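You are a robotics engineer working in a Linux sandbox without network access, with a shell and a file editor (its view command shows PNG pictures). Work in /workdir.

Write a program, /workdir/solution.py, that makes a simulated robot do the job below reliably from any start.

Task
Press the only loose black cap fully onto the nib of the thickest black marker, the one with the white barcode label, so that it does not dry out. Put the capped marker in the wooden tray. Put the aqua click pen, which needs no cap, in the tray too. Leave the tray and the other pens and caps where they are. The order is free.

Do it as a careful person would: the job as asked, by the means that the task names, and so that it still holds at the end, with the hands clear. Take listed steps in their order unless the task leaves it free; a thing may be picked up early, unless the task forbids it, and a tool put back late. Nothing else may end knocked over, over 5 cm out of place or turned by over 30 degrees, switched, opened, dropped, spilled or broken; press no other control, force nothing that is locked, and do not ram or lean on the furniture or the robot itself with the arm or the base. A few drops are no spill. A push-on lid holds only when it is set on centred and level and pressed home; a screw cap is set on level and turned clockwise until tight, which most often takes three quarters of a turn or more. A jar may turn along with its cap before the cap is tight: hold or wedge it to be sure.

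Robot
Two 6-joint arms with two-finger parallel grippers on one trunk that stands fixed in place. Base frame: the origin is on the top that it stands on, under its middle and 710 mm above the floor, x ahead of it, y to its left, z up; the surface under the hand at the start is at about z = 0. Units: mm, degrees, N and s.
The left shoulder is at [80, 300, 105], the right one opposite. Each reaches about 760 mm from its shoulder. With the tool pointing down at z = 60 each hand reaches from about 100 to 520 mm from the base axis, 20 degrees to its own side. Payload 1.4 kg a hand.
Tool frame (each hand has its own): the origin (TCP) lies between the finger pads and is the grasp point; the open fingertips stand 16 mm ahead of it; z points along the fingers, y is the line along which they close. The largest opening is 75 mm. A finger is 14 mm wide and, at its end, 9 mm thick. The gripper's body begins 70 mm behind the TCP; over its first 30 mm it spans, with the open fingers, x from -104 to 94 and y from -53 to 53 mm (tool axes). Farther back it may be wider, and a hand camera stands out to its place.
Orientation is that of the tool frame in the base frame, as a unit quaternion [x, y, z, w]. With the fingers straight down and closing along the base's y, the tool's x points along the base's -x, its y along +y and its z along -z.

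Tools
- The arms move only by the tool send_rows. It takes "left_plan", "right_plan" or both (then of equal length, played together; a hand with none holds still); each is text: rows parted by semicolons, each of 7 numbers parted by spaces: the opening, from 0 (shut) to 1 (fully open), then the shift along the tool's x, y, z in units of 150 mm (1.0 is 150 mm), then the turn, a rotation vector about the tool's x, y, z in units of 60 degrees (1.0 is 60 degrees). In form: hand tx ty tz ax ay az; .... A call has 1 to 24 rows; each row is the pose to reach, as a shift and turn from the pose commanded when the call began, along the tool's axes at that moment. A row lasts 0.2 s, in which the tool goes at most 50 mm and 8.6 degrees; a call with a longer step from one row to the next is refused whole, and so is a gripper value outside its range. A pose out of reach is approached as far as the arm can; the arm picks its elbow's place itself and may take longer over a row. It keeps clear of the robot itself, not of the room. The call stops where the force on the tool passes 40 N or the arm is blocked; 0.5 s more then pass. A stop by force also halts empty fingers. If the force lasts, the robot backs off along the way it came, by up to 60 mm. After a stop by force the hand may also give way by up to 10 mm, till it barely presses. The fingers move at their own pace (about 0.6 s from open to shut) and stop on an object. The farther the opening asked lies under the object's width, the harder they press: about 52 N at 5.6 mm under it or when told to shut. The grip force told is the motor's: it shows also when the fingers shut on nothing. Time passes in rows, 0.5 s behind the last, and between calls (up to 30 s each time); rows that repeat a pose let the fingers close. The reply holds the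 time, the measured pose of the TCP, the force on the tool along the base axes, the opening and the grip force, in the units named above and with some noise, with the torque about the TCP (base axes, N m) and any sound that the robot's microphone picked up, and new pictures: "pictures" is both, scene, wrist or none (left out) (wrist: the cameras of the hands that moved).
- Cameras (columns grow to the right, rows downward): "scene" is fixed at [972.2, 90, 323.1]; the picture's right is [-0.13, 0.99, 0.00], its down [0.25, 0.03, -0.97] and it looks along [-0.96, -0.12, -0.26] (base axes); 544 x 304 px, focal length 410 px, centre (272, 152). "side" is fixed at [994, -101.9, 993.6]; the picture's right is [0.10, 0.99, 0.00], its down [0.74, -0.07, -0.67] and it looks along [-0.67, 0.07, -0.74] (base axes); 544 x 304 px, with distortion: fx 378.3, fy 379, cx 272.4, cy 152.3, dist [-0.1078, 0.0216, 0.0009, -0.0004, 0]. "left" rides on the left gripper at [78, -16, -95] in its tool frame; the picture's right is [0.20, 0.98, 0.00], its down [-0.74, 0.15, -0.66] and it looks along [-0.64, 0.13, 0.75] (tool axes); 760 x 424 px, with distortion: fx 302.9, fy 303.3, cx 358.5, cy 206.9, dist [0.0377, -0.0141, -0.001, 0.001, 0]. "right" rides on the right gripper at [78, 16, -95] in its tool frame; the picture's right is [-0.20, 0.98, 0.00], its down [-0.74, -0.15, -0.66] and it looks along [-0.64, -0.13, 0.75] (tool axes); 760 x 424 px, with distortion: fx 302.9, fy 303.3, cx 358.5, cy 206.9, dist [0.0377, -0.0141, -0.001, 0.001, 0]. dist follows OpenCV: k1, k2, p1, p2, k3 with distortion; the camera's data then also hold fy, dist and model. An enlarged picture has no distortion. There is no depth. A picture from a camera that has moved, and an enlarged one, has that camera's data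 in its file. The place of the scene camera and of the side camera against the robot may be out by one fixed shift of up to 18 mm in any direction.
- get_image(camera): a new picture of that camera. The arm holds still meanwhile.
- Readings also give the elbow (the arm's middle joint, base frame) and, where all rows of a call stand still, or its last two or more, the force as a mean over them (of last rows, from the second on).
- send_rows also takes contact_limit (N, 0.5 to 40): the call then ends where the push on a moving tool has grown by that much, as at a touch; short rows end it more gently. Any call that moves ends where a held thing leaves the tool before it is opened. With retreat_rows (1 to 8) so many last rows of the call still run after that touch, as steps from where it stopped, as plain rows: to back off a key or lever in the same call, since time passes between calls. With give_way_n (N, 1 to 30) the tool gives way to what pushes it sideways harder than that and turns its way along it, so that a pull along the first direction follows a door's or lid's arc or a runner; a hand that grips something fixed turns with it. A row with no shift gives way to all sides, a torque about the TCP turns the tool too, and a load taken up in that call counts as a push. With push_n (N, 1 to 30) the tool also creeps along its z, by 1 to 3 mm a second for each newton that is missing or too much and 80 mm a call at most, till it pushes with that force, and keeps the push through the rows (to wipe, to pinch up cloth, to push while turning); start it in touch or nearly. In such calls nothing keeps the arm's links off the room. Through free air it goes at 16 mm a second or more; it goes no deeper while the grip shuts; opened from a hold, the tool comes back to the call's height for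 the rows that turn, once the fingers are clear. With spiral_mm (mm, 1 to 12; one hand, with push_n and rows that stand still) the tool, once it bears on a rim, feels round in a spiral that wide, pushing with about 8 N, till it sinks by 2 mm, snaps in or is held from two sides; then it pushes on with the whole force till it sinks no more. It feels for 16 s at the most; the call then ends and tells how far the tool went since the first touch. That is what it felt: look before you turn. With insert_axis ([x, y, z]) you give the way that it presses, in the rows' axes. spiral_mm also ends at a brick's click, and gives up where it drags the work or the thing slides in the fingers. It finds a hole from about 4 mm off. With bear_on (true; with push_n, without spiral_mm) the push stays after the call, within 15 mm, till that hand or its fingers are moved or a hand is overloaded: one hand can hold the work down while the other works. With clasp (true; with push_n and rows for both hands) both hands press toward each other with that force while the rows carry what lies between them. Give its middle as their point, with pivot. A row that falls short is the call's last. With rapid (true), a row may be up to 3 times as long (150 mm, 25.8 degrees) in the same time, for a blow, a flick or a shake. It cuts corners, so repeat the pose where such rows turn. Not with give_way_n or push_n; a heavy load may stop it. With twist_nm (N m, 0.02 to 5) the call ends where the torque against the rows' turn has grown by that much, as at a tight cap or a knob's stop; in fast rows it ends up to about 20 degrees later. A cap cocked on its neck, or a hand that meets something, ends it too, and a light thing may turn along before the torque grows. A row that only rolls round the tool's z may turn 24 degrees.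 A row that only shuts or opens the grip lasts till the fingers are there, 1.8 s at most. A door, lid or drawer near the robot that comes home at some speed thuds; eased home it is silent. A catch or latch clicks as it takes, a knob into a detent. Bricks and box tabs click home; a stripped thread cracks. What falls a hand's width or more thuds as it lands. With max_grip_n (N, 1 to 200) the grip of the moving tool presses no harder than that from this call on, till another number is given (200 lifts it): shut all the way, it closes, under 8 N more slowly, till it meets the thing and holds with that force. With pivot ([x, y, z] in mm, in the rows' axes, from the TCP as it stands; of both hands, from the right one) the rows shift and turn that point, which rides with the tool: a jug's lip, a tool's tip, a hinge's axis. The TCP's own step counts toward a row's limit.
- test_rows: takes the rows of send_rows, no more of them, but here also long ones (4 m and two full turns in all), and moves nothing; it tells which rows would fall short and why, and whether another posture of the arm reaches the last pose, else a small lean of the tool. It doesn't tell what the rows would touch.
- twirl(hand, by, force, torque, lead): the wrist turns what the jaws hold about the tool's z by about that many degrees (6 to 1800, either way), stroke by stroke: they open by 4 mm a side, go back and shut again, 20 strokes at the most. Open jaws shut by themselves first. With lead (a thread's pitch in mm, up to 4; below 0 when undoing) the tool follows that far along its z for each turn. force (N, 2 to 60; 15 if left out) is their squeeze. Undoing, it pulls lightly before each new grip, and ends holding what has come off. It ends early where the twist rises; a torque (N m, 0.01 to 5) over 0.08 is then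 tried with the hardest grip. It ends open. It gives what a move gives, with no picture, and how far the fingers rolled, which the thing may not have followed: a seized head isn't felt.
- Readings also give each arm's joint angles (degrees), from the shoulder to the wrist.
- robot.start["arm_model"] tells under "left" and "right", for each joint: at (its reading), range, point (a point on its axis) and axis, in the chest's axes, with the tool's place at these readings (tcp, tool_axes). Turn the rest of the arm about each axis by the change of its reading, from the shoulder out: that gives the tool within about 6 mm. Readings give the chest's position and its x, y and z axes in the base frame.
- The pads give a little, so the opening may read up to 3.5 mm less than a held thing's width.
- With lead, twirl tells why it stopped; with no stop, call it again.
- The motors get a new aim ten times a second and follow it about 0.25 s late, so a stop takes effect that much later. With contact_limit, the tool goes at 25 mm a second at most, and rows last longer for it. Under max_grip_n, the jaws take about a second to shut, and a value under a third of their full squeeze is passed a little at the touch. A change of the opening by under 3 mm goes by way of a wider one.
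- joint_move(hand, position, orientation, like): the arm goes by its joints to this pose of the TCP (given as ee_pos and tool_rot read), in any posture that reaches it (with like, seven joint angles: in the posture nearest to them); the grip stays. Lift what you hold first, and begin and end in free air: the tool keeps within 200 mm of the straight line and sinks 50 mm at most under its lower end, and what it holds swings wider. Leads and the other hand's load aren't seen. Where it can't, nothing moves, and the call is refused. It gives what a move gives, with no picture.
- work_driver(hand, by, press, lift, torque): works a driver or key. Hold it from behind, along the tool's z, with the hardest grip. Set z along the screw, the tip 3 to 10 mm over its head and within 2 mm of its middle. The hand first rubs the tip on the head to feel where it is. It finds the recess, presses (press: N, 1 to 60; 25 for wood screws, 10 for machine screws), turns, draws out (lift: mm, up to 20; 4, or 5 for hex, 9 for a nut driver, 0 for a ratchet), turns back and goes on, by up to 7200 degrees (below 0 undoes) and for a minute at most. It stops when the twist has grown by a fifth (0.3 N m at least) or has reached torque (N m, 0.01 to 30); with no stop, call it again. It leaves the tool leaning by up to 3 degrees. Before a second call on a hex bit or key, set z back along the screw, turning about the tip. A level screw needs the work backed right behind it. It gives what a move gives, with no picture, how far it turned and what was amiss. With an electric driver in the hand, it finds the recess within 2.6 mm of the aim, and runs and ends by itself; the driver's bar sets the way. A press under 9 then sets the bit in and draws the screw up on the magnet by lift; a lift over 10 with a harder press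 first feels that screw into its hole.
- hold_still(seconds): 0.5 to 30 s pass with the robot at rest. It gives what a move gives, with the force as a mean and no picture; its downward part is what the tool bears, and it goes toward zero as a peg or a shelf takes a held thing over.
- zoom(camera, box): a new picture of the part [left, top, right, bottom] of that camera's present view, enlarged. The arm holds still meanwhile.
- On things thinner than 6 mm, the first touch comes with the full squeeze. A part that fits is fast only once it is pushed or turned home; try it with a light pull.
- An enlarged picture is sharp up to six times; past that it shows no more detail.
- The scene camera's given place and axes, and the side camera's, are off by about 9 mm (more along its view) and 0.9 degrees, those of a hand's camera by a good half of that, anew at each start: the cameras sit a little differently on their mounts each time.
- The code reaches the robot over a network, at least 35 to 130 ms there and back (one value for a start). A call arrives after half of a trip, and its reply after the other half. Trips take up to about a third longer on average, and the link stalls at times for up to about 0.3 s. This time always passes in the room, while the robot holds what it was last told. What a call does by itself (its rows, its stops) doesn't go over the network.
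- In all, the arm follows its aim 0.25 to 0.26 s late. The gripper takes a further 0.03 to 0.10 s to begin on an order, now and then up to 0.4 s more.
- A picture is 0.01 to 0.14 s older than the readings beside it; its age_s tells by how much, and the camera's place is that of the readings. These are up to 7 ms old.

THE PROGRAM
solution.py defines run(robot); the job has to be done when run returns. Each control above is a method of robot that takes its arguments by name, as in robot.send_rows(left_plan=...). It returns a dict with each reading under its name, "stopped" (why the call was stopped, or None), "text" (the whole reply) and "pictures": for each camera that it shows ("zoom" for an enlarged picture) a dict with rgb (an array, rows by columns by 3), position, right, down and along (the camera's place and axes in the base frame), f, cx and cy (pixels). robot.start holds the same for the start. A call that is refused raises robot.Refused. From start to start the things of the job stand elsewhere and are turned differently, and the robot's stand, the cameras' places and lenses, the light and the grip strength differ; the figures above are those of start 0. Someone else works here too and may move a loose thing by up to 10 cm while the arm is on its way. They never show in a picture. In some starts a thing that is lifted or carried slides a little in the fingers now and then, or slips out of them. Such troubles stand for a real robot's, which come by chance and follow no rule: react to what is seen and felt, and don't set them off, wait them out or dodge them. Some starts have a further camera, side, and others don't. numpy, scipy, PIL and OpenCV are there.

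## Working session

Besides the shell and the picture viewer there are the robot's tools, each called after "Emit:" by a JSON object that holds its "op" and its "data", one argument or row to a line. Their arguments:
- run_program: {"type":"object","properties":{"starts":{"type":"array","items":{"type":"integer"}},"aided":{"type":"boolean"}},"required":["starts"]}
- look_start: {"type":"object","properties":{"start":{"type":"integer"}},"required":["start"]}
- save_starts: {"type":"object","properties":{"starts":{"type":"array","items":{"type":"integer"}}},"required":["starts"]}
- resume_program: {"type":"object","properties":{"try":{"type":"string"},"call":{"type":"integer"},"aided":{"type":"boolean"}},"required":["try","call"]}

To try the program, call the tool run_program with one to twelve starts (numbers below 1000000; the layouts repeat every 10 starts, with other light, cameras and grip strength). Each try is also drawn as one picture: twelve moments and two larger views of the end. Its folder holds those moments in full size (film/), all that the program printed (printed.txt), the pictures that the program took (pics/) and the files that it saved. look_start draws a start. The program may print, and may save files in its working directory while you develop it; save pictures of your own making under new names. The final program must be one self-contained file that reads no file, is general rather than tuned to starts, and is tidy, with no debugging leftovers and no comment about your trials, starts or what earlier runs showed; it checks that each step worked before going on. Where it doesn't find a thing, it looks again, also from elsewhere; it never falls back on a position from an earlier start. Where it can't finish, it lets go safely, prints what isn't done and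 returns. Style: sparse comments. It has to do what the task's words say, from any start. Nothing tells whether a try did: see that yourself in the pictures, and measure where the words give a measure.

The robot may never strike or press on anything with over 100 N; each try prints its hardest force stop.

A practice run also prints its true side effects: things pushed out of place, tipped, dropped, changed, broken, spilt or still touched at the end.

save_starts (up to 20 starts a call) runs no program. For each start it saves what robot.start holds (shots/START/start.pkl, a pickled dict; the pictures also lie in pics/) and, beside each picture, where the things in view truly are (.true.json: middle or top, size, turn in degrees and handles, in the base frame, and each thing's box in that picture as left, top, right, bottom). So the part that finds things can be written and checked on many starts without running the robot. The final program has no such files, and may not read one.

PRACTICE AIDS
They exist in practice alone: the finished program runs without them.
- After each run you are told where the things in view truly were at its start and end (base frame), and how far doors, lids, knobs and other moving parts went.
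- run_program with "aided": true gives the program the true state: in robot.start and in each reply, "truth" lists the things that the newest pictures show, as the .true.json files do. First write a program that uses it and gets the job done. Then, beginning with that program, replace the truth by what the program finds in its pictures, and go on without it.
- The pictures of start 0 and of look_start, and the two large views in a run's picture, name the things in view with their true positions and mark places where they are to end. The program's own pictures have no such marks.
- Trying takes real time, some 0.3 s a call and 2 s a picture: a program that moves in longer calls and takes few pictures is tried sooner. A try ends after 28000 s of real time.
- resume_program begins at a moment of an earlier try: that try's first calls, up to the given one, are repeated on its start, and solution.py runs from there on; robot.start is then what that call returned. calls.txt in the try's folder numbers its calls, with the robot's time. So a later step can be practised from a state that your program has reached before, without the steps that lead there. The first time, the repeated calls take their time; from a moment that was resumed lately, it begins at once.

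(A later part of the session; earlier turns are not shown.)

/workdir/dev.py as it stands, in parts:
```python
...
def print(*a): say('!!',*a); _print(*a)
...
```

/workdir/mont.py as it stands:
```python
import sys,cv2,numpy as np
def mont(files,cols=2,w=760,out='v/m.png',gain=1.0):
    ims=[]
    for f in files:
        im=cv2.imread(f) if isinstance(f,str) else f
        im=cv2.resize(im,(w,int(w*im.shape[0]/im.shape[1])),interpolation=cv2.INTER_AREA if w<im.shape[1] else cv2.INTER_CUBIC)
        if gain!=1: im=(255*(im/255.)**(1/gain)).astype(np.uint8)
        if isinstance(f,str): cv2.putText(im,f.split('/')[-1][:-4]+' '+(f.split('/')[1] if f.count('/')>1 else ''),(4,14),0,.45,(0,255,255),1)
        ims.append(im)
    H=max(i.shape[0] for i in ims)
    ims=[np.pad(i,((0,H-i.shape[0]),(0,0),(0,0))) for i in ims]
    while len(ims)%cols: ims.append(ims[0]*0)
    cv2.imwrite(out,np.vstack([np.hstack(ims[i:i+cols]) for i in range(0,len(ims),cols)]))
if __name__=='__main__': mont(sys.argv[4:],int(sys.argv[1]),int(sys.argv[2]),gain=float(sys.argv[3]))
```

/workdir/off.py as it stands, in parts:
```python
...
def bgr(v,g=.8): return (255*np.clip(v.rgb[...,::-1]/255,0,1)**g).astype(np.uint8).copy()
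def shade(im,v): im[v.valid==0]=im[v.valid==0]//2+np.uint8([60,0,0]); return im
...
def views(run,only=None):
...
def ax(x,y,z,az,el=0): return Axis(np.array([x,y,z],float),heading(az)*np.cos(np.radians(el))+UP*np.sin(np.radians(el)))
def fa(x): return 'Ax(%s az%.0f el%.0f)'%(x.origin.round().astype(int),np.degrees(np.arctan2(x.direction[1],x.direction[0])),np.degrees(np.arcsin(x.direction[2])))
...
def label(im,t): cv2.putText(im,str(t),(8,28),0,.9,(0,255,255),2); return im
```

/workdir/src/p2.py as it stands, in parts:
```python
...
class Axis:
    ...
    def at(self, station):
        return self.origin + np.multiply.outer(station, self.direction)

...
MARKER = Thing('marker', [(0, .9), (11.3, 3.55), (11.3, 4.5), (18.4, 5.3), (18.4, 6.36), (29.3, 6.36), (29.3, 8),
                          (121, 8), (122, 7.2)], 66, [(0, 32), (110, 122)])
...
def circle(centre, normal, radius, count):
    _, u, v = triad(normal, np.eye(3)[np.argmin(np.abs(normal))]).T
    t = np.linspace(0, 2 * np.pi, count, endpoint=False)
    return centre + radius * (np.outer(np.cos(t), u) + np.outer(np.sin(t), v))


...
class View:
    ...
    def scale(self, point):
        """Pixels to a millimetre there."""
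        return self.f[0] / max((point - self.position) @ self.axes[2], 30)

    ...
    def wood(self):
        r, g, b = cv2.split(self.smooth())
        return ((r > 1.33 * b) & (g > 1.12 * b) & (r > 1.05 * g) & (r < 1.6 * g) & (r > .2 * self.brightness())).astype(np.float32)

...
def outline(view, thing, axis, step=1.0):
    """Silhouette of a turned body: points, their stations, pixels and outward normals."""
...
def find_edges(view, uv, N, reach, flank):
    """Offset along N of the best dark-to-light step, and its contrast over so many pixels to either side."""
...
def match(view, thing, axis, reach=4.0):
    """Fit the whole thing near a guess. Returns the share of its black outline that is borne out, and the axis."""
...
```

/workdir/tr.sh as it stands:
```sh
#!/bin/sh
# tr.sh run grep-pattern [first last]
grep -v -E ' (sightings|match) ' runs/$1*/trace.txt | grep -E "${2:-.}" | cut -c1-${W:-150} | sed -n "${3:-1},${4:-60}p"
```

View /workdir/v/m.png

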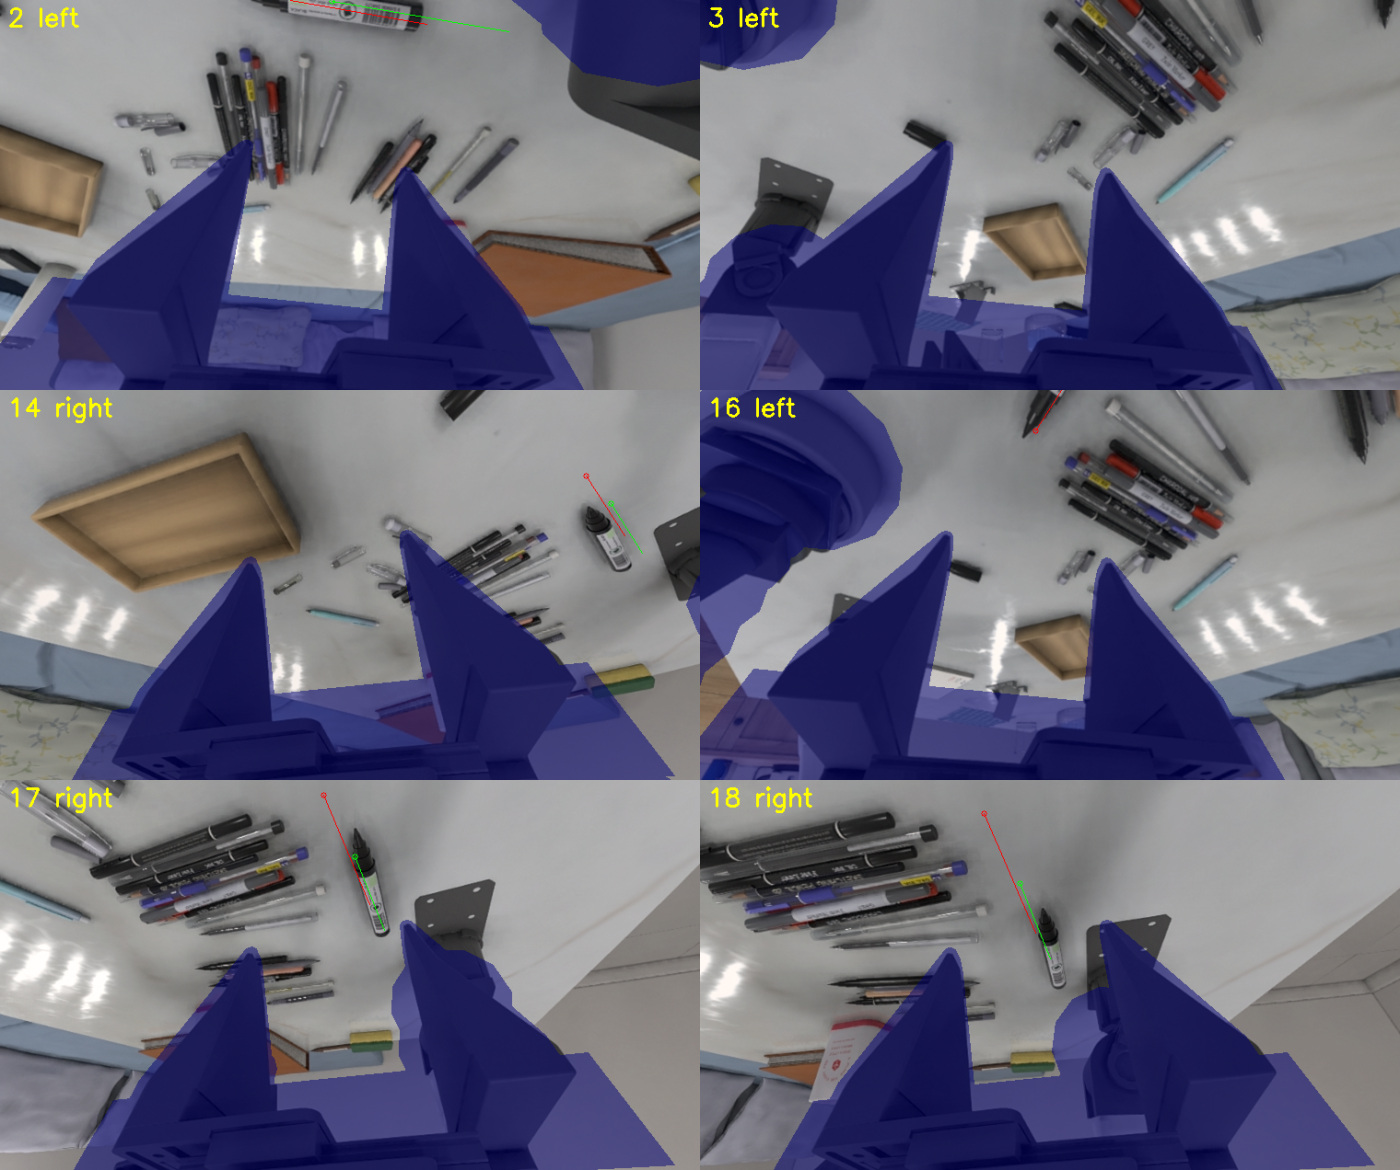

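```bash
cd /workdir && grep -v -E ' (glide|match) |sightings (cap|marker)' runs/015_start24/trace.txt | cut -c1-140 | sed -n 1,100p
```

```text
    0 c0   p0   > survey 
    8 c7   p1    sightings aqua pen [[0.99 Ax([460 -16   5] az108 el0)]]
    8 c7   p1    sightings tray []
   14 c9   p2    sightings tray []
   23 c12  p3    sightings tray [[0.97 Ax([ 277 -351   -2] az110 el6)]]
   56 c25  p7   > put_cap_on 0
   56 c25  p7    > find marker [[left [ 1.   0.  -0.2]] [left [ 0.9  0.  -0.4]] [left [ 1.  0. -0.]]]
   61 c29  p9     examine marker Ax([181  70   4] az90 el0)
   61 c29  p9    find  -> Ax([181  70   4] az90 el0)
   61 c29  p9    > pick marker left [ 1.   0.  -0.2] 0
   66 c32  p10    look_down Ax([185  71   6] az90 el0)
   68 c34  p11    look_down Ax([184  72   6] az90 el0)
   72 c36  p11    touch_down 1.7 z=16.5 F=[2.7, -1.3, 1.9]
   73 c37  p11    grip left 0 gap 14.8 f 51
   74 c38  p11   pick  -> True
   74 c38  p11   > find cap ..
   83 c43  p13    examine cap Ax([ 227 -119    9] az-180 el0)
   83 c43  p13   find  -> Ax([ 227 -119    9] az-180 el0)
   83 c43  p13   > pick cap right [-0.9 -0.  -0.4] 0
   88 c46  p14    look_down Ax([ 227 -118    8] az180 el0)
   89 c48  p15    look_down Ax([ 226 -117    9] az-180 el0)
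   92 c50  p15    touch_down 0.7 z=17.9 F=[-0.4, 3.0, 0.2]
   93 c51  p15    grip right 0 gap 15.5 f 51
   94 c52  p15   pick  -> True
   94 c52  p15   capping_line 0 -> Ax([ 215 -135   72] az160 el0)
  115 c59  p16   see_cap True Ax([19 -1 14] az179 el-21)
  118 c62  p17   see_cap True Ax([22  0  8] az-180 el-20)
  118 c62  p17   see_nib True depth -1.5 off [-9.8 -5.3 27.1] ang 4.4
  122 c65  p18   see_cap True Ax([22  0  8] az180 el-20)
  122 c65  p18   see_nib True depth -12.0 off [-0.1  1.2  0.2] ang 1.7
  123 c67  p19   see_cap True Ax([22  0  8] az180 el-21)
  123 c67  p19   see_nib True depth -5.0 off [ 1.   0.1 -2.6] ang 2.3
  124 c69  p20   see_cap True Ax([22  0  8] az180 el-20)
  124 c69  p20   see_nib True depth -2.5 off [-0.9 -0.1  2.5] ang 1.3
  126 c71  p21   see_cap True Ax([22  0  8] az180 el-20)
  126 c71  p21   see_nib True depth -1.9 off [-0.   0.3  0.1] ang 0.8
  128 c73  p22   drive to 21 F0.0: depth 6.9 off [ 0.  -1.8 -0.1] ang 3.8 Fm 5.9 -2.9 gaps 14.8 15.5
  129 c75  p23   drive to 21 F2.0: depth 21.7 off [-1.  -0.2  2.7] ang 0.2 Fm 2.1 -3.5 gaps 14.8 15.5
  134 c77  p24   drive to 21 F2.0: depth 21.6 off [-1.2 -0.6  3.1] ang 0.4 Fm 1.7 -3.3 gaps 14.8 15.5
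  135 c79  p25   drive to 31 F2.0: depth 23.4 off [-1.1 -0.7  3.1] ang 2.6 Fm 7.2 -5.2 gaps 14.8 15.5
  140 c81  p26   drive to 21 F2.0: depth 28.6 off [-1.1 -0.3  3. ] ang 1.7 Fm 0.5 -2.5 gaps 14.8 15.5
  141 c83  p27   drive to 31 F2.0: depth 31.6 off [-1.5  0.3  3.9] ang 0.3 Fm 5.4 -3.6 gaps 14.8 15.5
  142 c85  p28   drive to 31 F4.0: depth 33.4 off [-1.5  0.9  3.9] ang 0.3 Fm 6.3 -3.9 gaps 14.8 15.5
  144 c87  p29   drive to 31 F6.0: depth 34.4 off [-1.5  1.1  4.1] ang 0.4 Fm 9.1 -4.6 gaps 14.8 15.5
  145 c89  p30   drive to 31 F8.0: depth 35.5 off [-1.5  1.3  4.2] ang 0.8 Fm 6.9 -6.7 gaps 14.8 15.5
  145 c90  p30    TEXT ['heard: snap']
  146 c91  p31   drive to 31 F10.0: depth 37.4 off [-1.7  1.4  4.6] ang 0.7 Fm 14.3 -12.1 gaps 14.8 15.5
  148 c93  p32   drive to 29 F0.0: depth 29.3 off [-1.2  0.   3.3] ang 0.6 Fm 2.8 0.1 gaps 14.8 15.5
  150 c95  p33   drive to 29 F-3.0: depth 26.2 off [-1.1 -0.4  3. ] ang 0.7 Fm -1.0 3.3 gaps 14.8 15.5
  151 c97  p34   drive to 26 F0.0: depth 27.5 off [-1.1 -0.7  2.9] ang 0.9 Fm 2.4 -4.0 gaps 14.8 15.5
  152 c98  p34   grip right 42 gap 42.6 f 0
  158 c101 p34  > stow capped marker
  158 c101 p34   > find tray
  161 c104 p35     sightings tray [[1.00 Ax([ 288 -387    6] az110 el0)]]
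  161 c104 p35    examine tray Ax([ 288 -387    7] az110 el0)
  161 c104 p35   find  -> Ax([ 288 -387    7] az110 el0)
  161 c104 p35   > lay_aside left ..
  178 c111 p35    touch_down 5.4 z=21.7 F=[-1.1, 2.4, 0.8]
  179 c112 p35    grip left 28 gap 28.0 f 0
  180 c113 p35   > find capped marker ..
  186 c118 p37    examine capped marker Ax([ 127 -151   13] az38 el0)
  186 c118 p37   find  -> Ax([ 127 -151   13] az38 el0)
  186 c118 p37   > pick capped marker right [-1. -0.  0.] 0
  190 c121 p38    look_down Ax([ 128 -148   11] az38 el0)
  192 c123 p39    look_down Ax([ 126 -149   11] az38 el0)
  197 c125 p39    touch_down -1.5 z=18.3 F=[0.2, -0.5, 1.6]
  198 c126 p39    grip right 0 gap 15.2 f 51
  200 c127 p39   pick  -> True
  204 c129 p40   sightings tray [[1.00 Ax([ 289 -385    9] az111 el0)]]
  208 c132 p41   sightings tray [[0.93 Ax([ 288 -385   11] az111 el-1)]]
  213 c135 p41   touch_down 2.4 z=20.6 F=[0.8, 0.4, 1.1]
  215 c136 p41   grip right 28 gap 28.1 f 0
  216 c137 p41  > check_tray [capped marker]
  216 c137 p41   > find tray
  221 c140 p42     sightings tray [[1.00 Ax([ 285 -386    6] az110 el0)]]
  221 c140 p42    examine tray Ax([ 285 -386    7] az110 el0)
  221 c140 p42   find  -> Ax([ 285 -386    7] az110 el0)
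  227 c143 p43   sightings tray [[0.64 Ax([ 284 -388    8] az111 el0)]]
  231 c145 p44   sightings tray [[1.00 Ax([ 285 -387    9] az111 el-0)]]
  236 c147 p45   sightings tray [[0.72 Ax([ 283 -389    7] az111 el0)]]
  236 c147 p45  check_tray []
  236 c147 p45  > stow aqua pen
  236 c147 p45   > find tray
  245 c151 p46     sightings tray [[1.00 Ax([ 286 -386    6] az111 el0)]]
  245 c151 p46    examine tray Ax([ 286 -386    7] az111 el0)
  245 c151 p46   find  -> Ax([ 286 -386    7] az111 el0)
  245 c151 p46   > find aqua pen ..
  250 c154 p47     sightings aqua pen [[1 Ax([473 -26   5] az108 el0)]]
  250 c154 p47    examine aqua pen Ax([473 -26   5] az108 el0)
  250 c154 p47   find  -> Ax([473 -26   5] az108 el0)
  250 c154 p47   > pick aqua pen right [1.  0.  0.3] 0
  258 c158 p48     sightings aqua pen [[1 Ax([445  60   5] az-71 el0)]]
  258 c158 p48    look_down Ax([478 -39   5] az109 el-0)
  260 c160 p49     sightings aqua pen [[1 Ax([445  62   5] az-71 el0)]]
  260 c160 p49    look_down Ax([479 -38   5] az109 el-0)
  264 c163 p49    touch_down 1.7 z=17.8 F=[-0.4, 0.1, -0.5]
  264 c164 p49    grip right 0 gap 7.6 f 51
  266 c165 p49   pick  -> True
  270 c167 p50   sightings tray [[0.75 Ax([ 284 -388   10] az111 el1)]]
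  273 c170 p51   sightings tray [[0.56 Ax([ 282 -372   10] az111 el2)]]
```

```bash
cd /workdir && grep -v -E ' (glide|match) |sightings (cap|marker)|> find|find  ->' runs/015_start24/trace.txt | cut -c1-140 | sed -n 90,165p; cat > t11.py <<'EOF'
from off import *
ks=[42,43,44,45,50,51]
V=views('015_start24',only=ks)
ims=[]
for k in ks:
    v=V[k-1]; im=shade(bgr(v),v); w=v.wood()>0; im[w&(np.indices(w.shape).sum(0)%4==0)]=(0,0,255); ims.append(label(im,'%d %s'%(k,v.hand)))
mont(ims,2,700)
EOF
python t11.py
```

```text
  282 c174 p52     sightings tray [[1.00 Ax([ 299 -375    3] az112 el2)]]
  282 c174 p52    examine tray Ax([ 299 -375    7] az112 el0)
  289 c178 p53   sightings tray [[0.93 Ax([ 285 -387   11] az111 el1)]]
  291 c180 p54   sightings tray [[0.73 Ax([ 284 -388    9] az111 el1)]]
  295 c183 p55   sightings tray [[0.56 Ax([ 282 -371   10] az111 el2)]]
  298 c184 p55  !! Setback: the tray is not where it was
  298 c184 p55  > recover the tray is not where it was
  298 c184 p55  > stow aqua pen
  302 c187 p56     sightings tray [[1.00 Ax([ 299 -375    2] az112 el2)]]
  302 c187 p56    examine tray Ax([ 299 -376    6] az112 el0)
  310 c191 p57   sightings tray [[0.93 Ax([ 285 -387   11] az111 el1)]]
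  312 c193 p58   sightings tray [[0.73 Ax([ 284 -388   10] az111 el1)]]
  316 c196 p59   sightings tray [[0.54 Ax([ 281 -372   11] az111 el2)]]
  318 c197 p59  !! Setback: the tray is not where it was
  318 c197 p59  > recover the tray is not where it was
  318 c197 p59  > stow aqua pen
  323 c200 p60     sightings tray [[1.00 Ax([ 299 -375    1] az112 el2)]]
  323 c200 p60    examine tray Ax([ 299 -375    6] az112 el0)
  330 c204 p61   sightings tray [[0.85 Ax([ 285 -388   11] az111 el1)]]
  332 c206 p62   sightings tray [[0.73 Ax([ 284 -387    9] az111 el1)]]
  336 c209 p63   sightings tray [[0.56 Ax([ 281 -370   10] az111 el2)]]
  338 c210 p63  !! Setback: the tray is not where it was
  338 c210 p63  > recover the tray is not where it was
  338 c210 p63  > stow aqua pen
  343 c213 p64     sightings tray [[1.00 Ax([ 298 -376    2] az112 el2)]]
  343 c213 p64    examine tray Ax([ 298 -376    6] az112 el0)
  351 c217 p65   sightings tray [[0.90 Ax([ 285 -387   11] az111 el1)]]
  353 c219 p66   sightings tray [[0.73 Ax([ 284 -388    9] az111 el1)]]
  356 c222 p67   sightings tray [[0.53 Ax([ 284 -380   10] az111 el1)]]
  358 c223 p67  !! Setback: the tray is not where it was
  358 c223 p67  > recover the tray is not where it was
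  358 c223 p67  > stow aqua pen
  363 c226 p68     sightings tray [[1.00 Ax([ 297 -376    2] az112 el2)]]
  363 c226 p68    examine tray Ax([ 297 -376    6] az112 el0)
  371 c230 p69   sightings tray [[0.84 Ax([ 285 -388   10] az111 el1)]]
  373 c232 p70   sightings tray [[0.73 Ax([ 284 -388    9] az111 el1)]]
  376 c235 p71   sightings tray [[0.57 Ax([ 280 -371   10] az111 el2)]]
  378 c236 p71  !! Setback: the tray is not where it was
  378 c236 p71  > recover the tray is not where it was
  378 c236 p71  > stow aqua pen
  384 c240 p72     sightings tray [[1.00 Ax([ 296 -376    2] az112 el2)]]
  384 c240 p72    examine tray Ax([ 296 -376    6] az112 el0)
  392 c244 p73   sightings tray [[0.83 Ax([ 285 -387    9] az111 el1)]]
  394 c246 p74   sightings tray [[0.73 Ax([ 284 -387    9] az111 el1)]]
  397 c248 p74    TEXT ['stopped in row 2 (right hand): the held thing left the tool; the commanded pose is now the measured one']
  398 c248 p74  !! Setback: the aqua pen slipped from the right hand
  398 c248 p74  > recover the aqua pen slipped from the right hand
  399 c249 p74   grip right 40 gap 40.0 f 0
  400 c250 p74  > stow capped marker
  406 c253 p75     sightings tray [[1.00 Ax([ 286 -386    6] az111 el0)]]
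  406 c253 p75    examine tray Ax([ 286 -386    6] az111 el0)
  419 c258 p77    examine capped marker None
  451 c271 p81    examine capped marker None
  477 c285 p86    examine capped marker None
  532 c317 p97  !! Setback: the capped marker is not found
  532 c317 p97  > recover the capped marker is not found
  541 c321 p98    examine marker None
  620 c362 p112   examine marker None
  650 c377 p117 !! Setback: the marker is not found
  650 c377 p117 > recover the marker is not found
  650 c377 p117 > stow capped marker
  655 c380 p118    sightings tray [[1.00 Ax([ 285 -387    6] az111 el1)]]
  655 c380 p118   examine tray Ax([ 285 -387    7] az111 el0)
  674 c389 p122   examine capped marker None
  706 c404 p127   examine capped marker Ax([ 271 -242   38] az-68 el0)
  706 c404 p127  > pick capped marker right [ 1.  0. -0.] 0
  710 c407 p128   look_down Ax([ 272 -249   34] az-66 el0)
  713 c409 p129   look_down Ax([ 272 -249   31] az-67 el0)
  719 c412 p129   touch_down -19.5 z=20.4 F=[1.7, 0.4, 1.7]
  725 c413 p129   grip right 0 gap 19.2 f 51
  726 c414 p129  pick  -> True
  739 c418 p130  sightings tray [[0.81 Ax([ 402 -374    7] az107 el-3)]]
  742 c421 p131  sightings tray [[0.84 Ax([ 507 -359   20] az106 el-1)]]
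  746 c424 p132  sightings tray [[0.79 Ax([ 611 -346   15] az105 el-1)]]
  746 c424 p132 !! Setback: a pose is out of reach
  746 c424 p132 > recover a pose is out of reach
```

View /workdir/v/m.png

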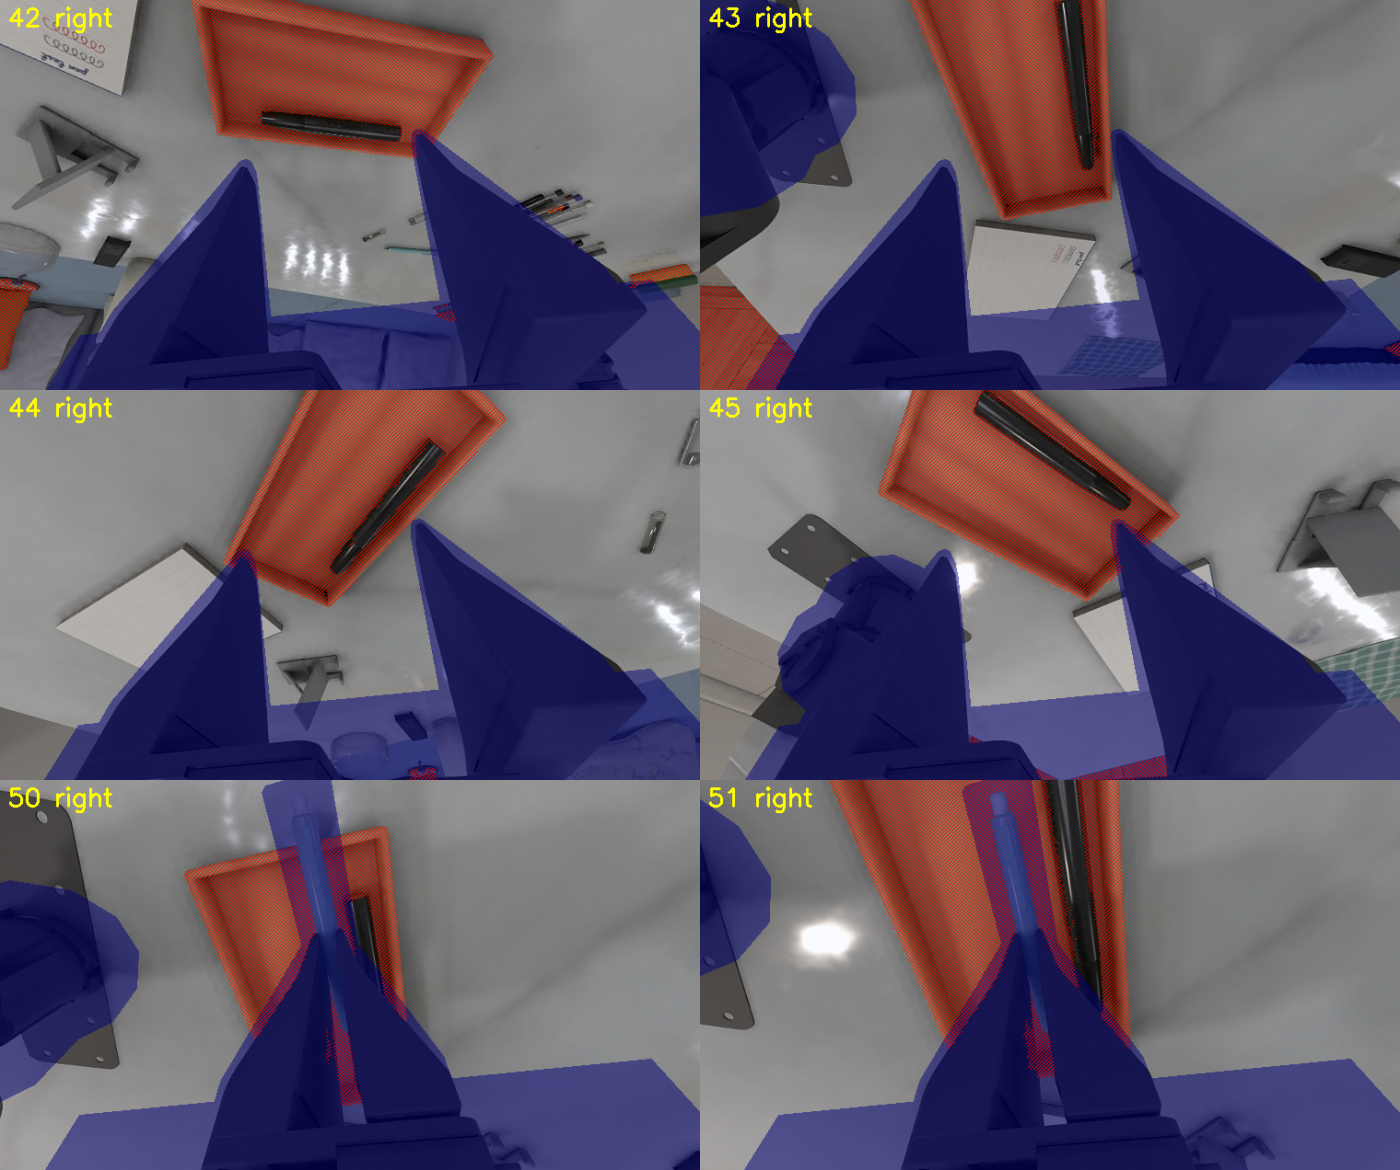

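```bash
cd /workdir && grep -v -E ' (glide|match|see_cap) |sightings (cap|marker)|> find|find  ->' runs/015_start28/trace.txt | cut -c1-130 | sed -n 12,40p; echo ...;  grep -E 'tray' runs/015_start28/trace.txt | cut -c1-130 | sed -n 5,32p
```

```text
   73 c41  p14    look_down Ax([179  98  14] az89 el0)
   75 c43  p15    look_down Ax([179  99  14] az89 el0)
   78 c45  p15    touch_down 1.5 z=23.0 F=[1.3, -1.1, 2.9]
   80 c46  p15    grip left 0 gap 15.1 f 52
   81 c47  p15   pick  -> True
   90 c52  p17    examine cap Ax([220 -50  12] az-180 el0)
   90 c52  p17   > pick cap right [-1.  -0.  -0.3] 0
   94 c55  p18    look_down Ax([218 -51  12] az-180 el0)
   95 c57  p19    look_down Ax([217 -52  12] az180 el0)
   98 c59  p19    touch_down 0.5 z=21.5 F=[0.8, -0.8, 0.0]
   99 c60  p19    grip right 0 gap 14.6 f 52
  101 c61  p19   pick  -> True
  101 c61  p19   capping_line 0 -> Ax([215 -75  72] az160 el0)
  125 c71  p21   see_nib True depth -3.5 off [-11.2   0.3  56.9] ang 4.2
  129 c74  p22   see_nib True depth -9.1 off [-0.5  0.8  2.4] ang 1.3
  130 c76  p23   see_nib True depth -5.5 off [-0.  -0.8  0.3] ang 1.4
  131 c78  p24   see_nib True depth -2.1 off [ 0.1 -0.6 -0.2] ang 5.0
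  133 c80  p25   see_nib True depth -4.1 off [-0.4 -0.6  2.2] ang 1.8
  134 c82  p26   see_nib True depth -1.1 off [ 0.4  1.2 -2.1] ang 2.3
  136 c84  p27   see_nib True depth -1.9 off [-0.   0.5  0.1] ang 3.5
  137 c86  p28   see_nib True depth -4.6 off [-0.4 -0.8  1.9] ang 1.6
  138 c88  p29   see_nib True depth -1.7 off [ 0.7  0.8 -3.5] ang 2.0
  143 c91  p29  !! Setback: the nib could not be lined up
  143 c91  p29  > recover the nib could not be lined up
  143 c91  p29  > put_cap_on 1
  143 c91  p29   capping_line 1 -> Ax([245 -90  72] az150 el0)
  150 c98  p31   see_nib True depth -8.5 off [-10.4   0.5  50.7] ang 1.0
  154 c101 p32   see_nib True depth -11.5 off [-0.3 -0.5  1.7] ang 1.7
  155 c103 p33   see_nib True depth -2.7 off [ 0.1 -0.2 -0.4] ang 4.2
...
  242 c171 p56   sightings tray [[0.93 Ax([ 337 -202    9] az23 el0)]]
  246 c174 p57   sightings tray [[0.88 Ax([ 329 -203   10] az23 el0)]]
  253 c179 p57  > check_tray [capped marker]
  253 c179 p57   > find tray
  254 c181 p58     sightings tray [[1.00 Ax([ 340 -202    9] az23 el0)]]
  254 c181 p58    examine tray Ax([ 340 -202   10] az23 el0)
  258 c184 p59   sightings tray [[1.00 Ax([ 339 -201    9] az23 el0)]]
  258 c184 p59  check_tray [capped marker]
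  258 c184 p59   > find tray
  261 c187 p60     sightings tray [[1.00 Ax([ 339 -201    9] az23 el0)]]
  261 c187 p60    examine tray Ax([ 339 -201   10] az23 el0)
  313 c224 p67   sightings tray [[0.99 Ax([ 337 -202    8] az23 el0)]]
  317 c227 p68   sightings tray [[0.97 Ax([ 335 -199    9] az23 el-0)]]
  326 c233 p68  > check_tray [capped marker aqua pen]
  326 c233 p68   > find tray
  327 c235 p69     sightings tray [[0.58 Ax([ 340 -202    9] az22 el0)]]
  330 c237 p70     sightings tray [[0.69 Ax([ 338 -206    7] az23 el1)]]
  330 c237 p70    examine tray None
  334 c239 p71    sightings tray [[0.71 Ax([ 341 -204    9] az22 el0)]]
  337 c241 p72     sightings tray [[0.59 Ax([ 340 -203    9] az22 el0)]]
  341 c244 p73     sightings tray [[0.62 Ax([ 338 -205    7] az23 el1)]]
  341 c244 p73    examine tray None
  346 c247 p74    sightings tray [[1.00 Ax([ 342 -200    9] az22 el0)]]
  349 c249 p75     sightings tray [[0.59 Ax([ 345 -206   -4] az24 el4)]]
  352 c251 p76     sightings tray [[0.64 Ax([ 338 -205    6] az23 el1)]]
  352 c251 p76    examine tray None
  356 c254 p77    sightings tray [[1.00 Ax([ 341 -207    9] az22 el-0)]]
  360 c256 p78     sightings tray [[0.60 Ax([ 340 -203    9] az22 el0)]]
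```

```bash
cd /workdir && ./tr.sh 015_start22 'see_nib|Setback|capping' 1 12; echo; ./tr.sh 015_start26 'drive|Setback|TEXT' 1 34; echo;  ./tr.sh 015_start27 'pick|look_down|touch_down|grip|lay_aside|examine|Setback|TEXT' 1 62
```

```text
   89 c51  p14   capping_line 0 -> Ax([200 -30  72] az160 el0)
  110 c62  p16   see_nib False depth -127.6 off [-15.7  94.2  92.2] ang 50.6
  111 c63  p16  !! Setback: cap and nib are not seen well
  111 c63  p16   capping_line 1 -> Ax([ 395 -150   72] az150 el0)
  124 c71  p18   see_nib True depth 1.6 off [-3.6 -5.6 29. ] ang 7.7
  128 c74  p19   see_nib True depth -10.5 off [-0.  -0.5  0.1] ang 1.9
  129 c76  p20   see_nib True depth -4.8 off [ 0.5  1.3 -3.6] ang 2.4
  130 c78  p21   see_nib True depth -2.0 off [-0.   0.7  0.3] ang 0.5

  129 c78  p23   drive to 21 F0.0: depth 9.2 off [-0.1  0.7  0.3] ang 3.6 Fm 4.9 -1.2 gaps 15.1 15.2
  130 c80  p24   drive to 21 F2.0: depth 21.7 off [-0.8  0.8  3.6] ang 1.3 Fm 3.5 -3.6 gaps 15.1 15.2
  134 c82  p25   drive to 21 F2.0: depth 22.9 off [-0.9  0.7  4.1] ang 1.2 Fm 3.2 -2.5 gaps 15.1 15.2
  136 c84  p26   drive to 31 F2.0: depth 24.5 off [-0.9  0.5  3.7] ang 2.9 Fm 7.3 -3.1 gaps 15.1 15.2
  140 c86  p27   drive to 21 F2.0: depth 29.1 off [-1.4 -1.1  6.2] ang 1.9 Fm 3.4 0.0 gaps 15.1 15.2
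  142 c88  p28   drive to 31 F2.0: depth 32.7 off [-1.4 -0.4  6.2] ang 1.1 Fm 7.0 -2.1 gaps 15.1 15.2
  143 c90  p29   drive to 31 F4.0: depth 34.1 off [-1.4 -0.6  6.2] ang 1.3 Fm 7.6 -1.4 gaps 15.1 15.2
  144 c92  p30   drive to 31 F6.0: depth 36.8 off [-1.5  0.2  6.5] ang 1.7 Fm 1.9 -6.8 gaps 15.1 15.2
  146 c94  p31   drive to 31 F8.0: depth 38.1 off [-1.6  0.5  6.7] ang 1.8 Fm 4.1 -8.8 gaps 15.1 15.2
  147 c96  p32   drive to 31 F10.0: depth 39.2 off [-1.6  0.3  6.8] ang 2.2 Fm 4.5 -6.4 gaps 15.1 15.2
  148 c98  p33   drive to 31 F12.0: depth 40.5 off [-1.5  0.2  6.6] ang 2.4 Fm 12.6 -12.8 gaps 15.1 15.2
  149 c100 p34   drive to 31 F14.0: depth 42.0 off [-1.5  0.2  6.6] ang 2.5 Fm 15.2 -10.2 gaps 15.1 15.2
  150 c102 p35   drive to 31 F16.0: depth 43.3 off [-1.5  0.8  6.7] ang 2.9 Fm 19.0 -13.1 gaps 15.1 15.2
  151 c104 p36   drive to 31 F18.0: depth 44.5 off [-1.5  0.9  6.6] ang 2.8 Fm 20.4 -15.6 gaps 15.1 15.2
  152 c106 p37   drive to 31 F20.0: depth 45.4 off [-1.6  1.1  6.7] ang 2.7 Fm 19.5 -16.4 gaps 15.1 15.2
  154 c108 p38   drive to 31 F22.0: depth 46.2 off [-1.5  1.   6.4] ang 3.2 Fm 25.4 -18.2 gaps 15.1 15.2
  157 c110 p39   drive to 29 F0.0: depth 29.3 off [-1.1 -1.6  5. ] ang 0.6 Fm 1.6 2.4 gaps 15.1 15.2
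  159 c112 p40   drive to 29 F-3.0: depth 18.8 off [-1.1 -1.3  4.8] ang 2.9 Fm -2.0 1.0 gaps 15.1 15.2
  161 c114 p41   drive to 19 F0.0: depth 13.3 off [-0.3  0.1  1.3] ang 2.1 Fm 4.7 0.4 gaps 15.1 15.2
  164 c116 p41  !! Setback: the cap does not hold
  179 c132 p47   drive to 21 F0.0: depth 20.6 off [-0.6 -1.1  2.6] ang 0.9 Fm 4.5 -1.2 gaps 15.1 15.2
  180 c134 p48   drive to 21 F2.0: depth 21.2 off [-0.5 -1.6  2.1] ang 1.1 Fm 0.2 -0.5 gaps 15.1 15.2
  184 c136 p49   drive to 21 F2.0: depth 29.6 off [-0.8 -2.4  3.7] ang 1.9 Fm -0.6 1.2 gaps 15.1 15.2
  186 c138 p50   drive to 31 F2.0: depth 31.7 off [-0.9 -1.6  4.3] ang 0.9 Fm 7.1 -1.2 gaps 15.1 15.2
  187 c140 p51   drive to 31 F4.0: depth 33.4 off [-0.9 -1.2  4.3] ang 1.0 Fm 6.8 -4.7 gaps 15.1 15.2
  188 c142 p52   drive to 31 F6.0: depth 34.6 off [-1.1 -0.8  4.8] ang 0.7 Fm 4.6 -6.5 gaps 15.1 15.2
  188 c143 p52    TEXT ['heard: snap']
  189 c144 p53   drive to 31 F8.0: depth 36.6 off [-1.2 -0.5  5.2] ang 0.7 Fm 7.3 -5.5 gaps 15.1 15.2
  191 c146 p54   drive to 29 F0.0: depth 30.0 off [-1.  -1.7  4.4] ang 0.3 Fm 2.5 1.0 gaps 15.1 15.2
  193 c148 p55   drive to 29 F-3.0: depth 27.4 off [-0.8 -2.4  3.6] ang 0.5 Fm -5.0 2.4 gaps 15.1 15.2
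  194 c150 p56   drive to 27 F0.0: depth 28.9 off [-0.9 -2.2  4.1] ang 1.2 Fm -3.3 2.1 gaps 15.1 15.2

   50 c29  p9     examine marker Ax([176 117   7] az91 el0)
   50 c29  p9    > pick marker left [ 1.   0.  -0.2] 0
   54 c32  p10    look_down None
   57 c33  p10   pick  -> False
   62 c39  p13    examine marker None
   98 c56  p18    examine marker Ax([202 213   9] az91 el0)
   98 c56  p18   > pick marker left [ 1.  0. -0.] 0
  103 c59  p19    look_down Ax([206 207   1] az91 el0)
  105 c61  p20    look_down None
  108 c62  p20   pick  -> False
  110 c66  p22    examine marker Ax([201 206   9] az90 el0)
  110 c66  p22   > pick marker left [ 1.   0.  -0.2] 0
  115 c69  p23    look_down None
  117 c70  p23   pick  -> False
  120 c74  p25    examine marker Ax([202 212   9] az90 el0)
  120 c74  p25   > pick marker left [ 0.9  0.  -0.4] 0
  125 c77  p26    look_down None
  127 c78  p26   pick  -> False
  130 c82  p28    examine marker Ax([201 211   8] az90 el0)
  130 c82  p28   > pick marker left [ 1.  0. -0.] 0
  134 c85  p29    look_down Ax([206 206   1] az91 el0)
  137 c87  p30    look_down None
  140 c88  p30   pick  -> False
  142 c92  p32    examine marker Ax([201 202   7] az90 el0)
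  142 c92  p32   > pick marker left [ 1.  0. -0.] 0
  147 c95  p33    look_down Ax([206 209   2] az91 el0)
  150 c97  p34    look_down None
  152 c98  p34   pick  -> False
  155 c102 p36    examine marker Ax([201 202   8] az90 el0)
  155 c102 p36   > pick marker left [1.  0.  0.3] 0
  160 c105 p37    look_down Ax([207 212  -1] az91 el0)
  162 c107 p38    look_down None
  165 c108 p38   pick  -> False
  167 c112 p40    examine marker Ax([201 202   8] az90 el0)
  167 c112 p40   > pick marker right [-0.8 -0.   0.6] 0
  175 c115 p41    look_down Ax([201 203  14] az88 el0)
  177 c117 p42    look_down None
  179 c118 p42   pick  -> False
  186 c123 p44    examine marker Ax([201 212   9] az90 el0)
  186 c123 p44   > pick marker left [-1. -0.  0.] 0
  196 c127 p45    look_down Ax([205 204   8] az91 el0)
  199 c129 p46    look_down Ax([206 204   8] az90 el0)
  204 c131 p46    touch_down 1.4 z=17.4 F=[-0.7, -0.9, 2.5]
  205 c132 p46    grip left 0 gap 15.0 f 53
  206 c133 p46   pick  -> True
  206 c133 p46   > lay_aside left [[left [ 1.   0.  -0.2]] [left [ 0.9  0.  -0.4]] [left [ 1.  0. -0.]]]
  228 c140 p46    touch_down 3.9 z=20.4 F=[0.2, -1.4, -0.6]
  229 c141 p46    grip left 28 gap 28.0 f 0
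  231 c142 p46  !! Setback: the marker could not be picked up
  231 c142 p46  > recover the marker could not be picked up
  244 c148 p48    examine marker Ax([243  47  11] az-160 el0)
  244 c148 p48   > pick marker left [ 1.   0.  -0.2] 0
  248 c151 p49    look_down Ax([243  44  10] az-160 el0)
  250 c153 p50    look_down Ax([243  43  11] az-160 el0)
  253 c155 p50    touch_down 1.5 z=20.4 F=[-0.6, 0.5, 1.9]
  254 c156 p50    grip left 0 gap 15.2 f 54
  256 c157 p50   pick  -> True
  266 c162 p52    examine cap Ax([213 -62   6] az178 el0)
  266 c162 p52   > pick cap right [-1.  -0.  -0.3] 0
  270 c165 p53    look_down Ax([215 -64   6] az178 el0)
  271 c167 p54    look_down Ax([216 -64   6] az178 el0)
  274 c169 p54    touch_down 1.3 z=16.0 F=[-1.1, 0.0, 1.8]
```

```bash
cd /workdir && grep -E 'match' runs/015_start27/trace.txt | cut -c1-110 | sed -n 1,24p; cat > t11.py <<'EOF'
from off import *
ims=[]
ks=[10,19,20,23]
V=views('015_start27',only=ks)
for k in ks:
    v=V[k-1]; im=shade(bgr(v),v); ims.append(label(im,'27: %d %s'%(k,v.hand)))
V=views('015_start28',only=[69,24])
for k in (69,24):
    v=V[k-1]; im=shade(bgr(v),v); w=v.wood()>0; im[w&(np.indices(w.shape).sum(0)%4==0)]=(0,0,255); ims.append(label(im,'28: %d %s'%(k,v.hand)))
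mont(ims,2,700)
EOF
python t11.py
```

```text
   50 c29  p9      match [0.92 Ax([176 117   6] az91 el1)]
   54 c32  p10     match [0.09 Ax([192 103  10] az87 el0)]
   62 c39  p13     match [0.28 Ax([191 268  11] az-66 el0)]
   98 c56  p18     match [0.84 Ax([202 213  10] az91 el-1)]
  103 c59  p19     match [0.64 Ax([206 207   8] az91 el-6)]
  105 c61  p20     match [0.49 Ax([206 208   1] az91 el1)]
  110 c66  p22     match [0.81 Ax([201 206  12] az90 el-2)]
  115 c69  p23     match [0.43 Ax([204 195  -4] az89 el-7)]
  120 c74  p25     match [0.87 Ax([202 212  10] az90 el-1)]
  125 c77  p26     match [0.39 Ax([205 188   1] az89 el-6)]
  130 c82  p28     match [0.85 Ax([201 211   8] az90 el-0)]
  134 c85  p29     match [0.67 Ax([206 206   7] az91 el-4)]
  137 c87  p30     match [0.52 Ax([206 208   1] az90 el0)]
  142 c92  p32     match [0.92 Ax([201 202   8] az90 el-1)]
  147 c95  p33     match [0.69 Ax([206 209   8] az91 el-5)]
  150 c97  p34     match [0.52 Ax([206 209   1] az91 el1)]
  155 c102 p36     match [0.91 Ax([201 202   8] az90 el-1)]
  160 c105 p37     match [0.56 Ax([207 212  -4] az91 el3)]
  162 c107 p38     match [0.50 Ax([208 208  -3] az91 el3)]
  167 c112 p40     match [0.92 Ax([201 202   9] az90 el-1)]
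  175 c115 p41     match [0.66 Ax([201 203  13] az88 el1)]
  177 c117 p42     match [0.47 Ax([202 207  10] az88 el-2)]
  186 c123 p44     match [0.86 Ax([201 212   9] az90 el-1)]
  196 c127 p45     match [0.74 Ax([205 204   9] az91 el-1)]
```

View /workdir/v/m.png

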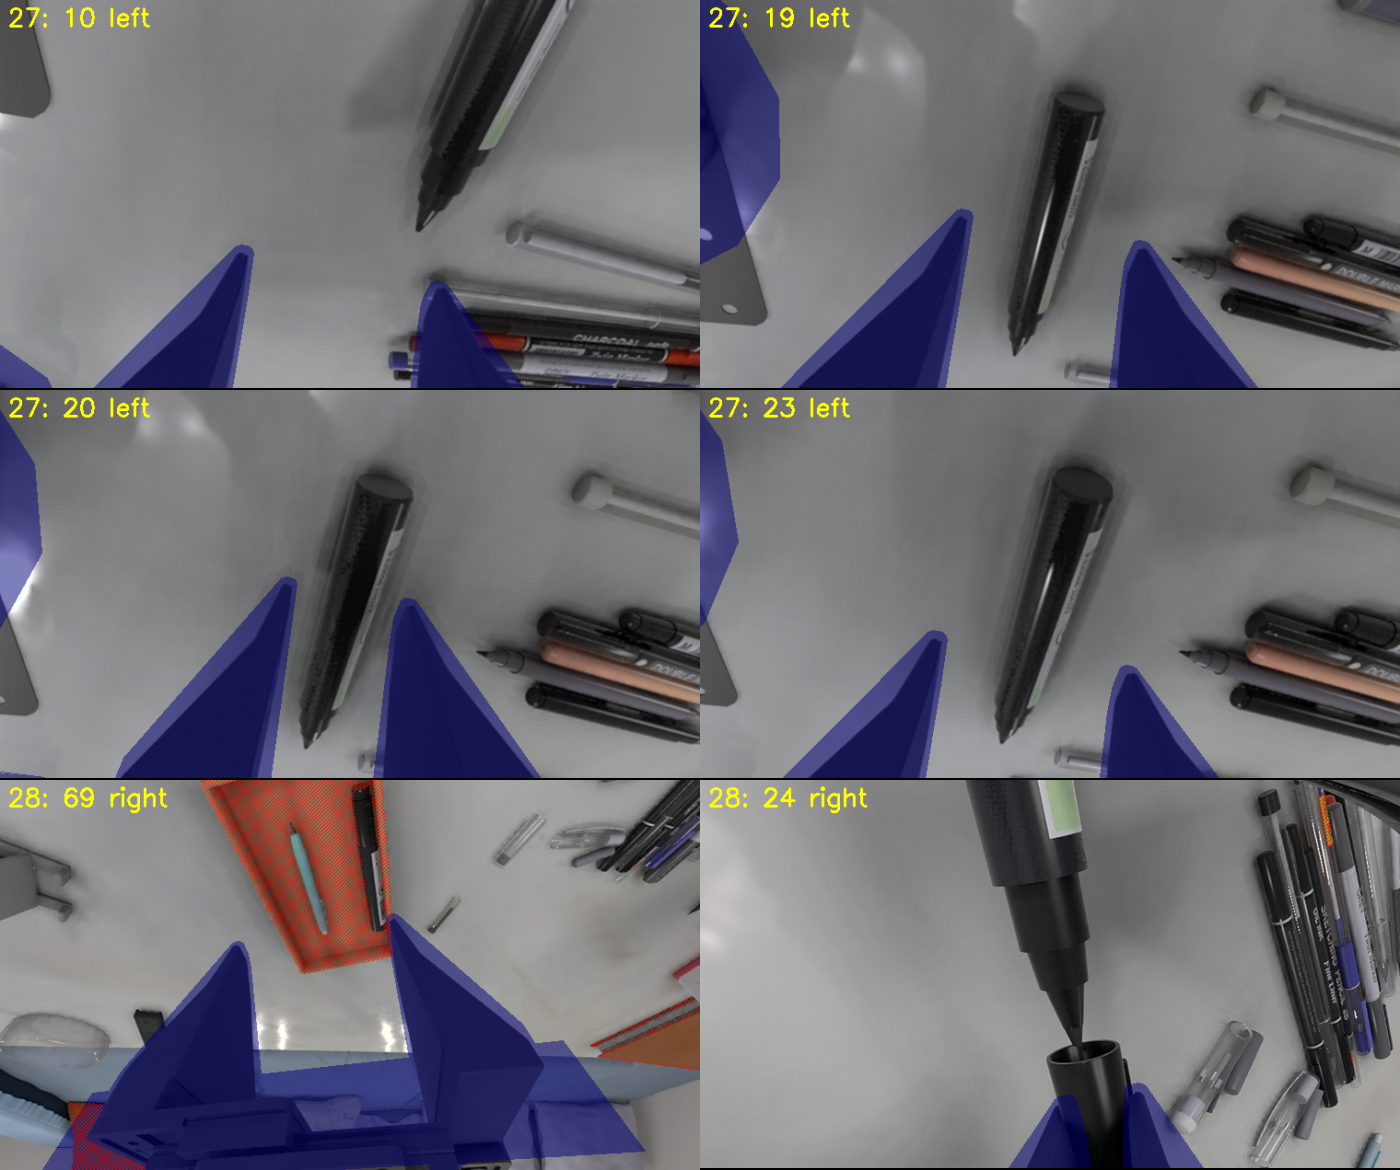

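```bash
cd /workdir && cat > t11.py <<'EOF'
from off import *
ims=[]
ks=[19,20,23,26]
V=views('015_start27',only=ks)
G=[ax(202,213,9,91),ax(206,207,1,91),ax(201,206,9,90),ax(202,212,9,90)]
for k,g in zip(ks,G):
    v=V[k-1]; im=bgr(v,.6)
    q,a=match(v,MARKER,g,16)
    X,S,uv,N=outline(v,MARKER,a); px=v.scale(a.at(61))
    off,con=find_edges(v,uv,N,2.0,max(2,2*px))
    for u,o,c in zip(uv,off,con): cv2.circle(im,tuple(np.round(u).astype(int)),1,(0,255,0) if abs(o)<max(1,.25*px) and c>.25 else (0,0,255) if c>.25 else (255,0,0),-1)
    print(k,q,fa(a),px,v.grey.shape)
    ims.append(label(im,'27: %d %.2f'%(k,q)))
mont(ims,2,900)
EOF
python t11.py
```

```text
19 0.6492537313432836 Ax([206 207   8] az91 el-6) 2.6674894747709037 (422, 760)
20 0.5307692307692308 Ax([205 208   1] az91 el1) 2.923991242753368 (422, 760)
23 0.49230769230769234 Ax([206 184 -11] az90 el-3) 2.6169716915791406 (422, 760)
26 0.8571428571428571 Ax([204 201  10] az90 el-1) 3.245589205110332 (422, 760)
```

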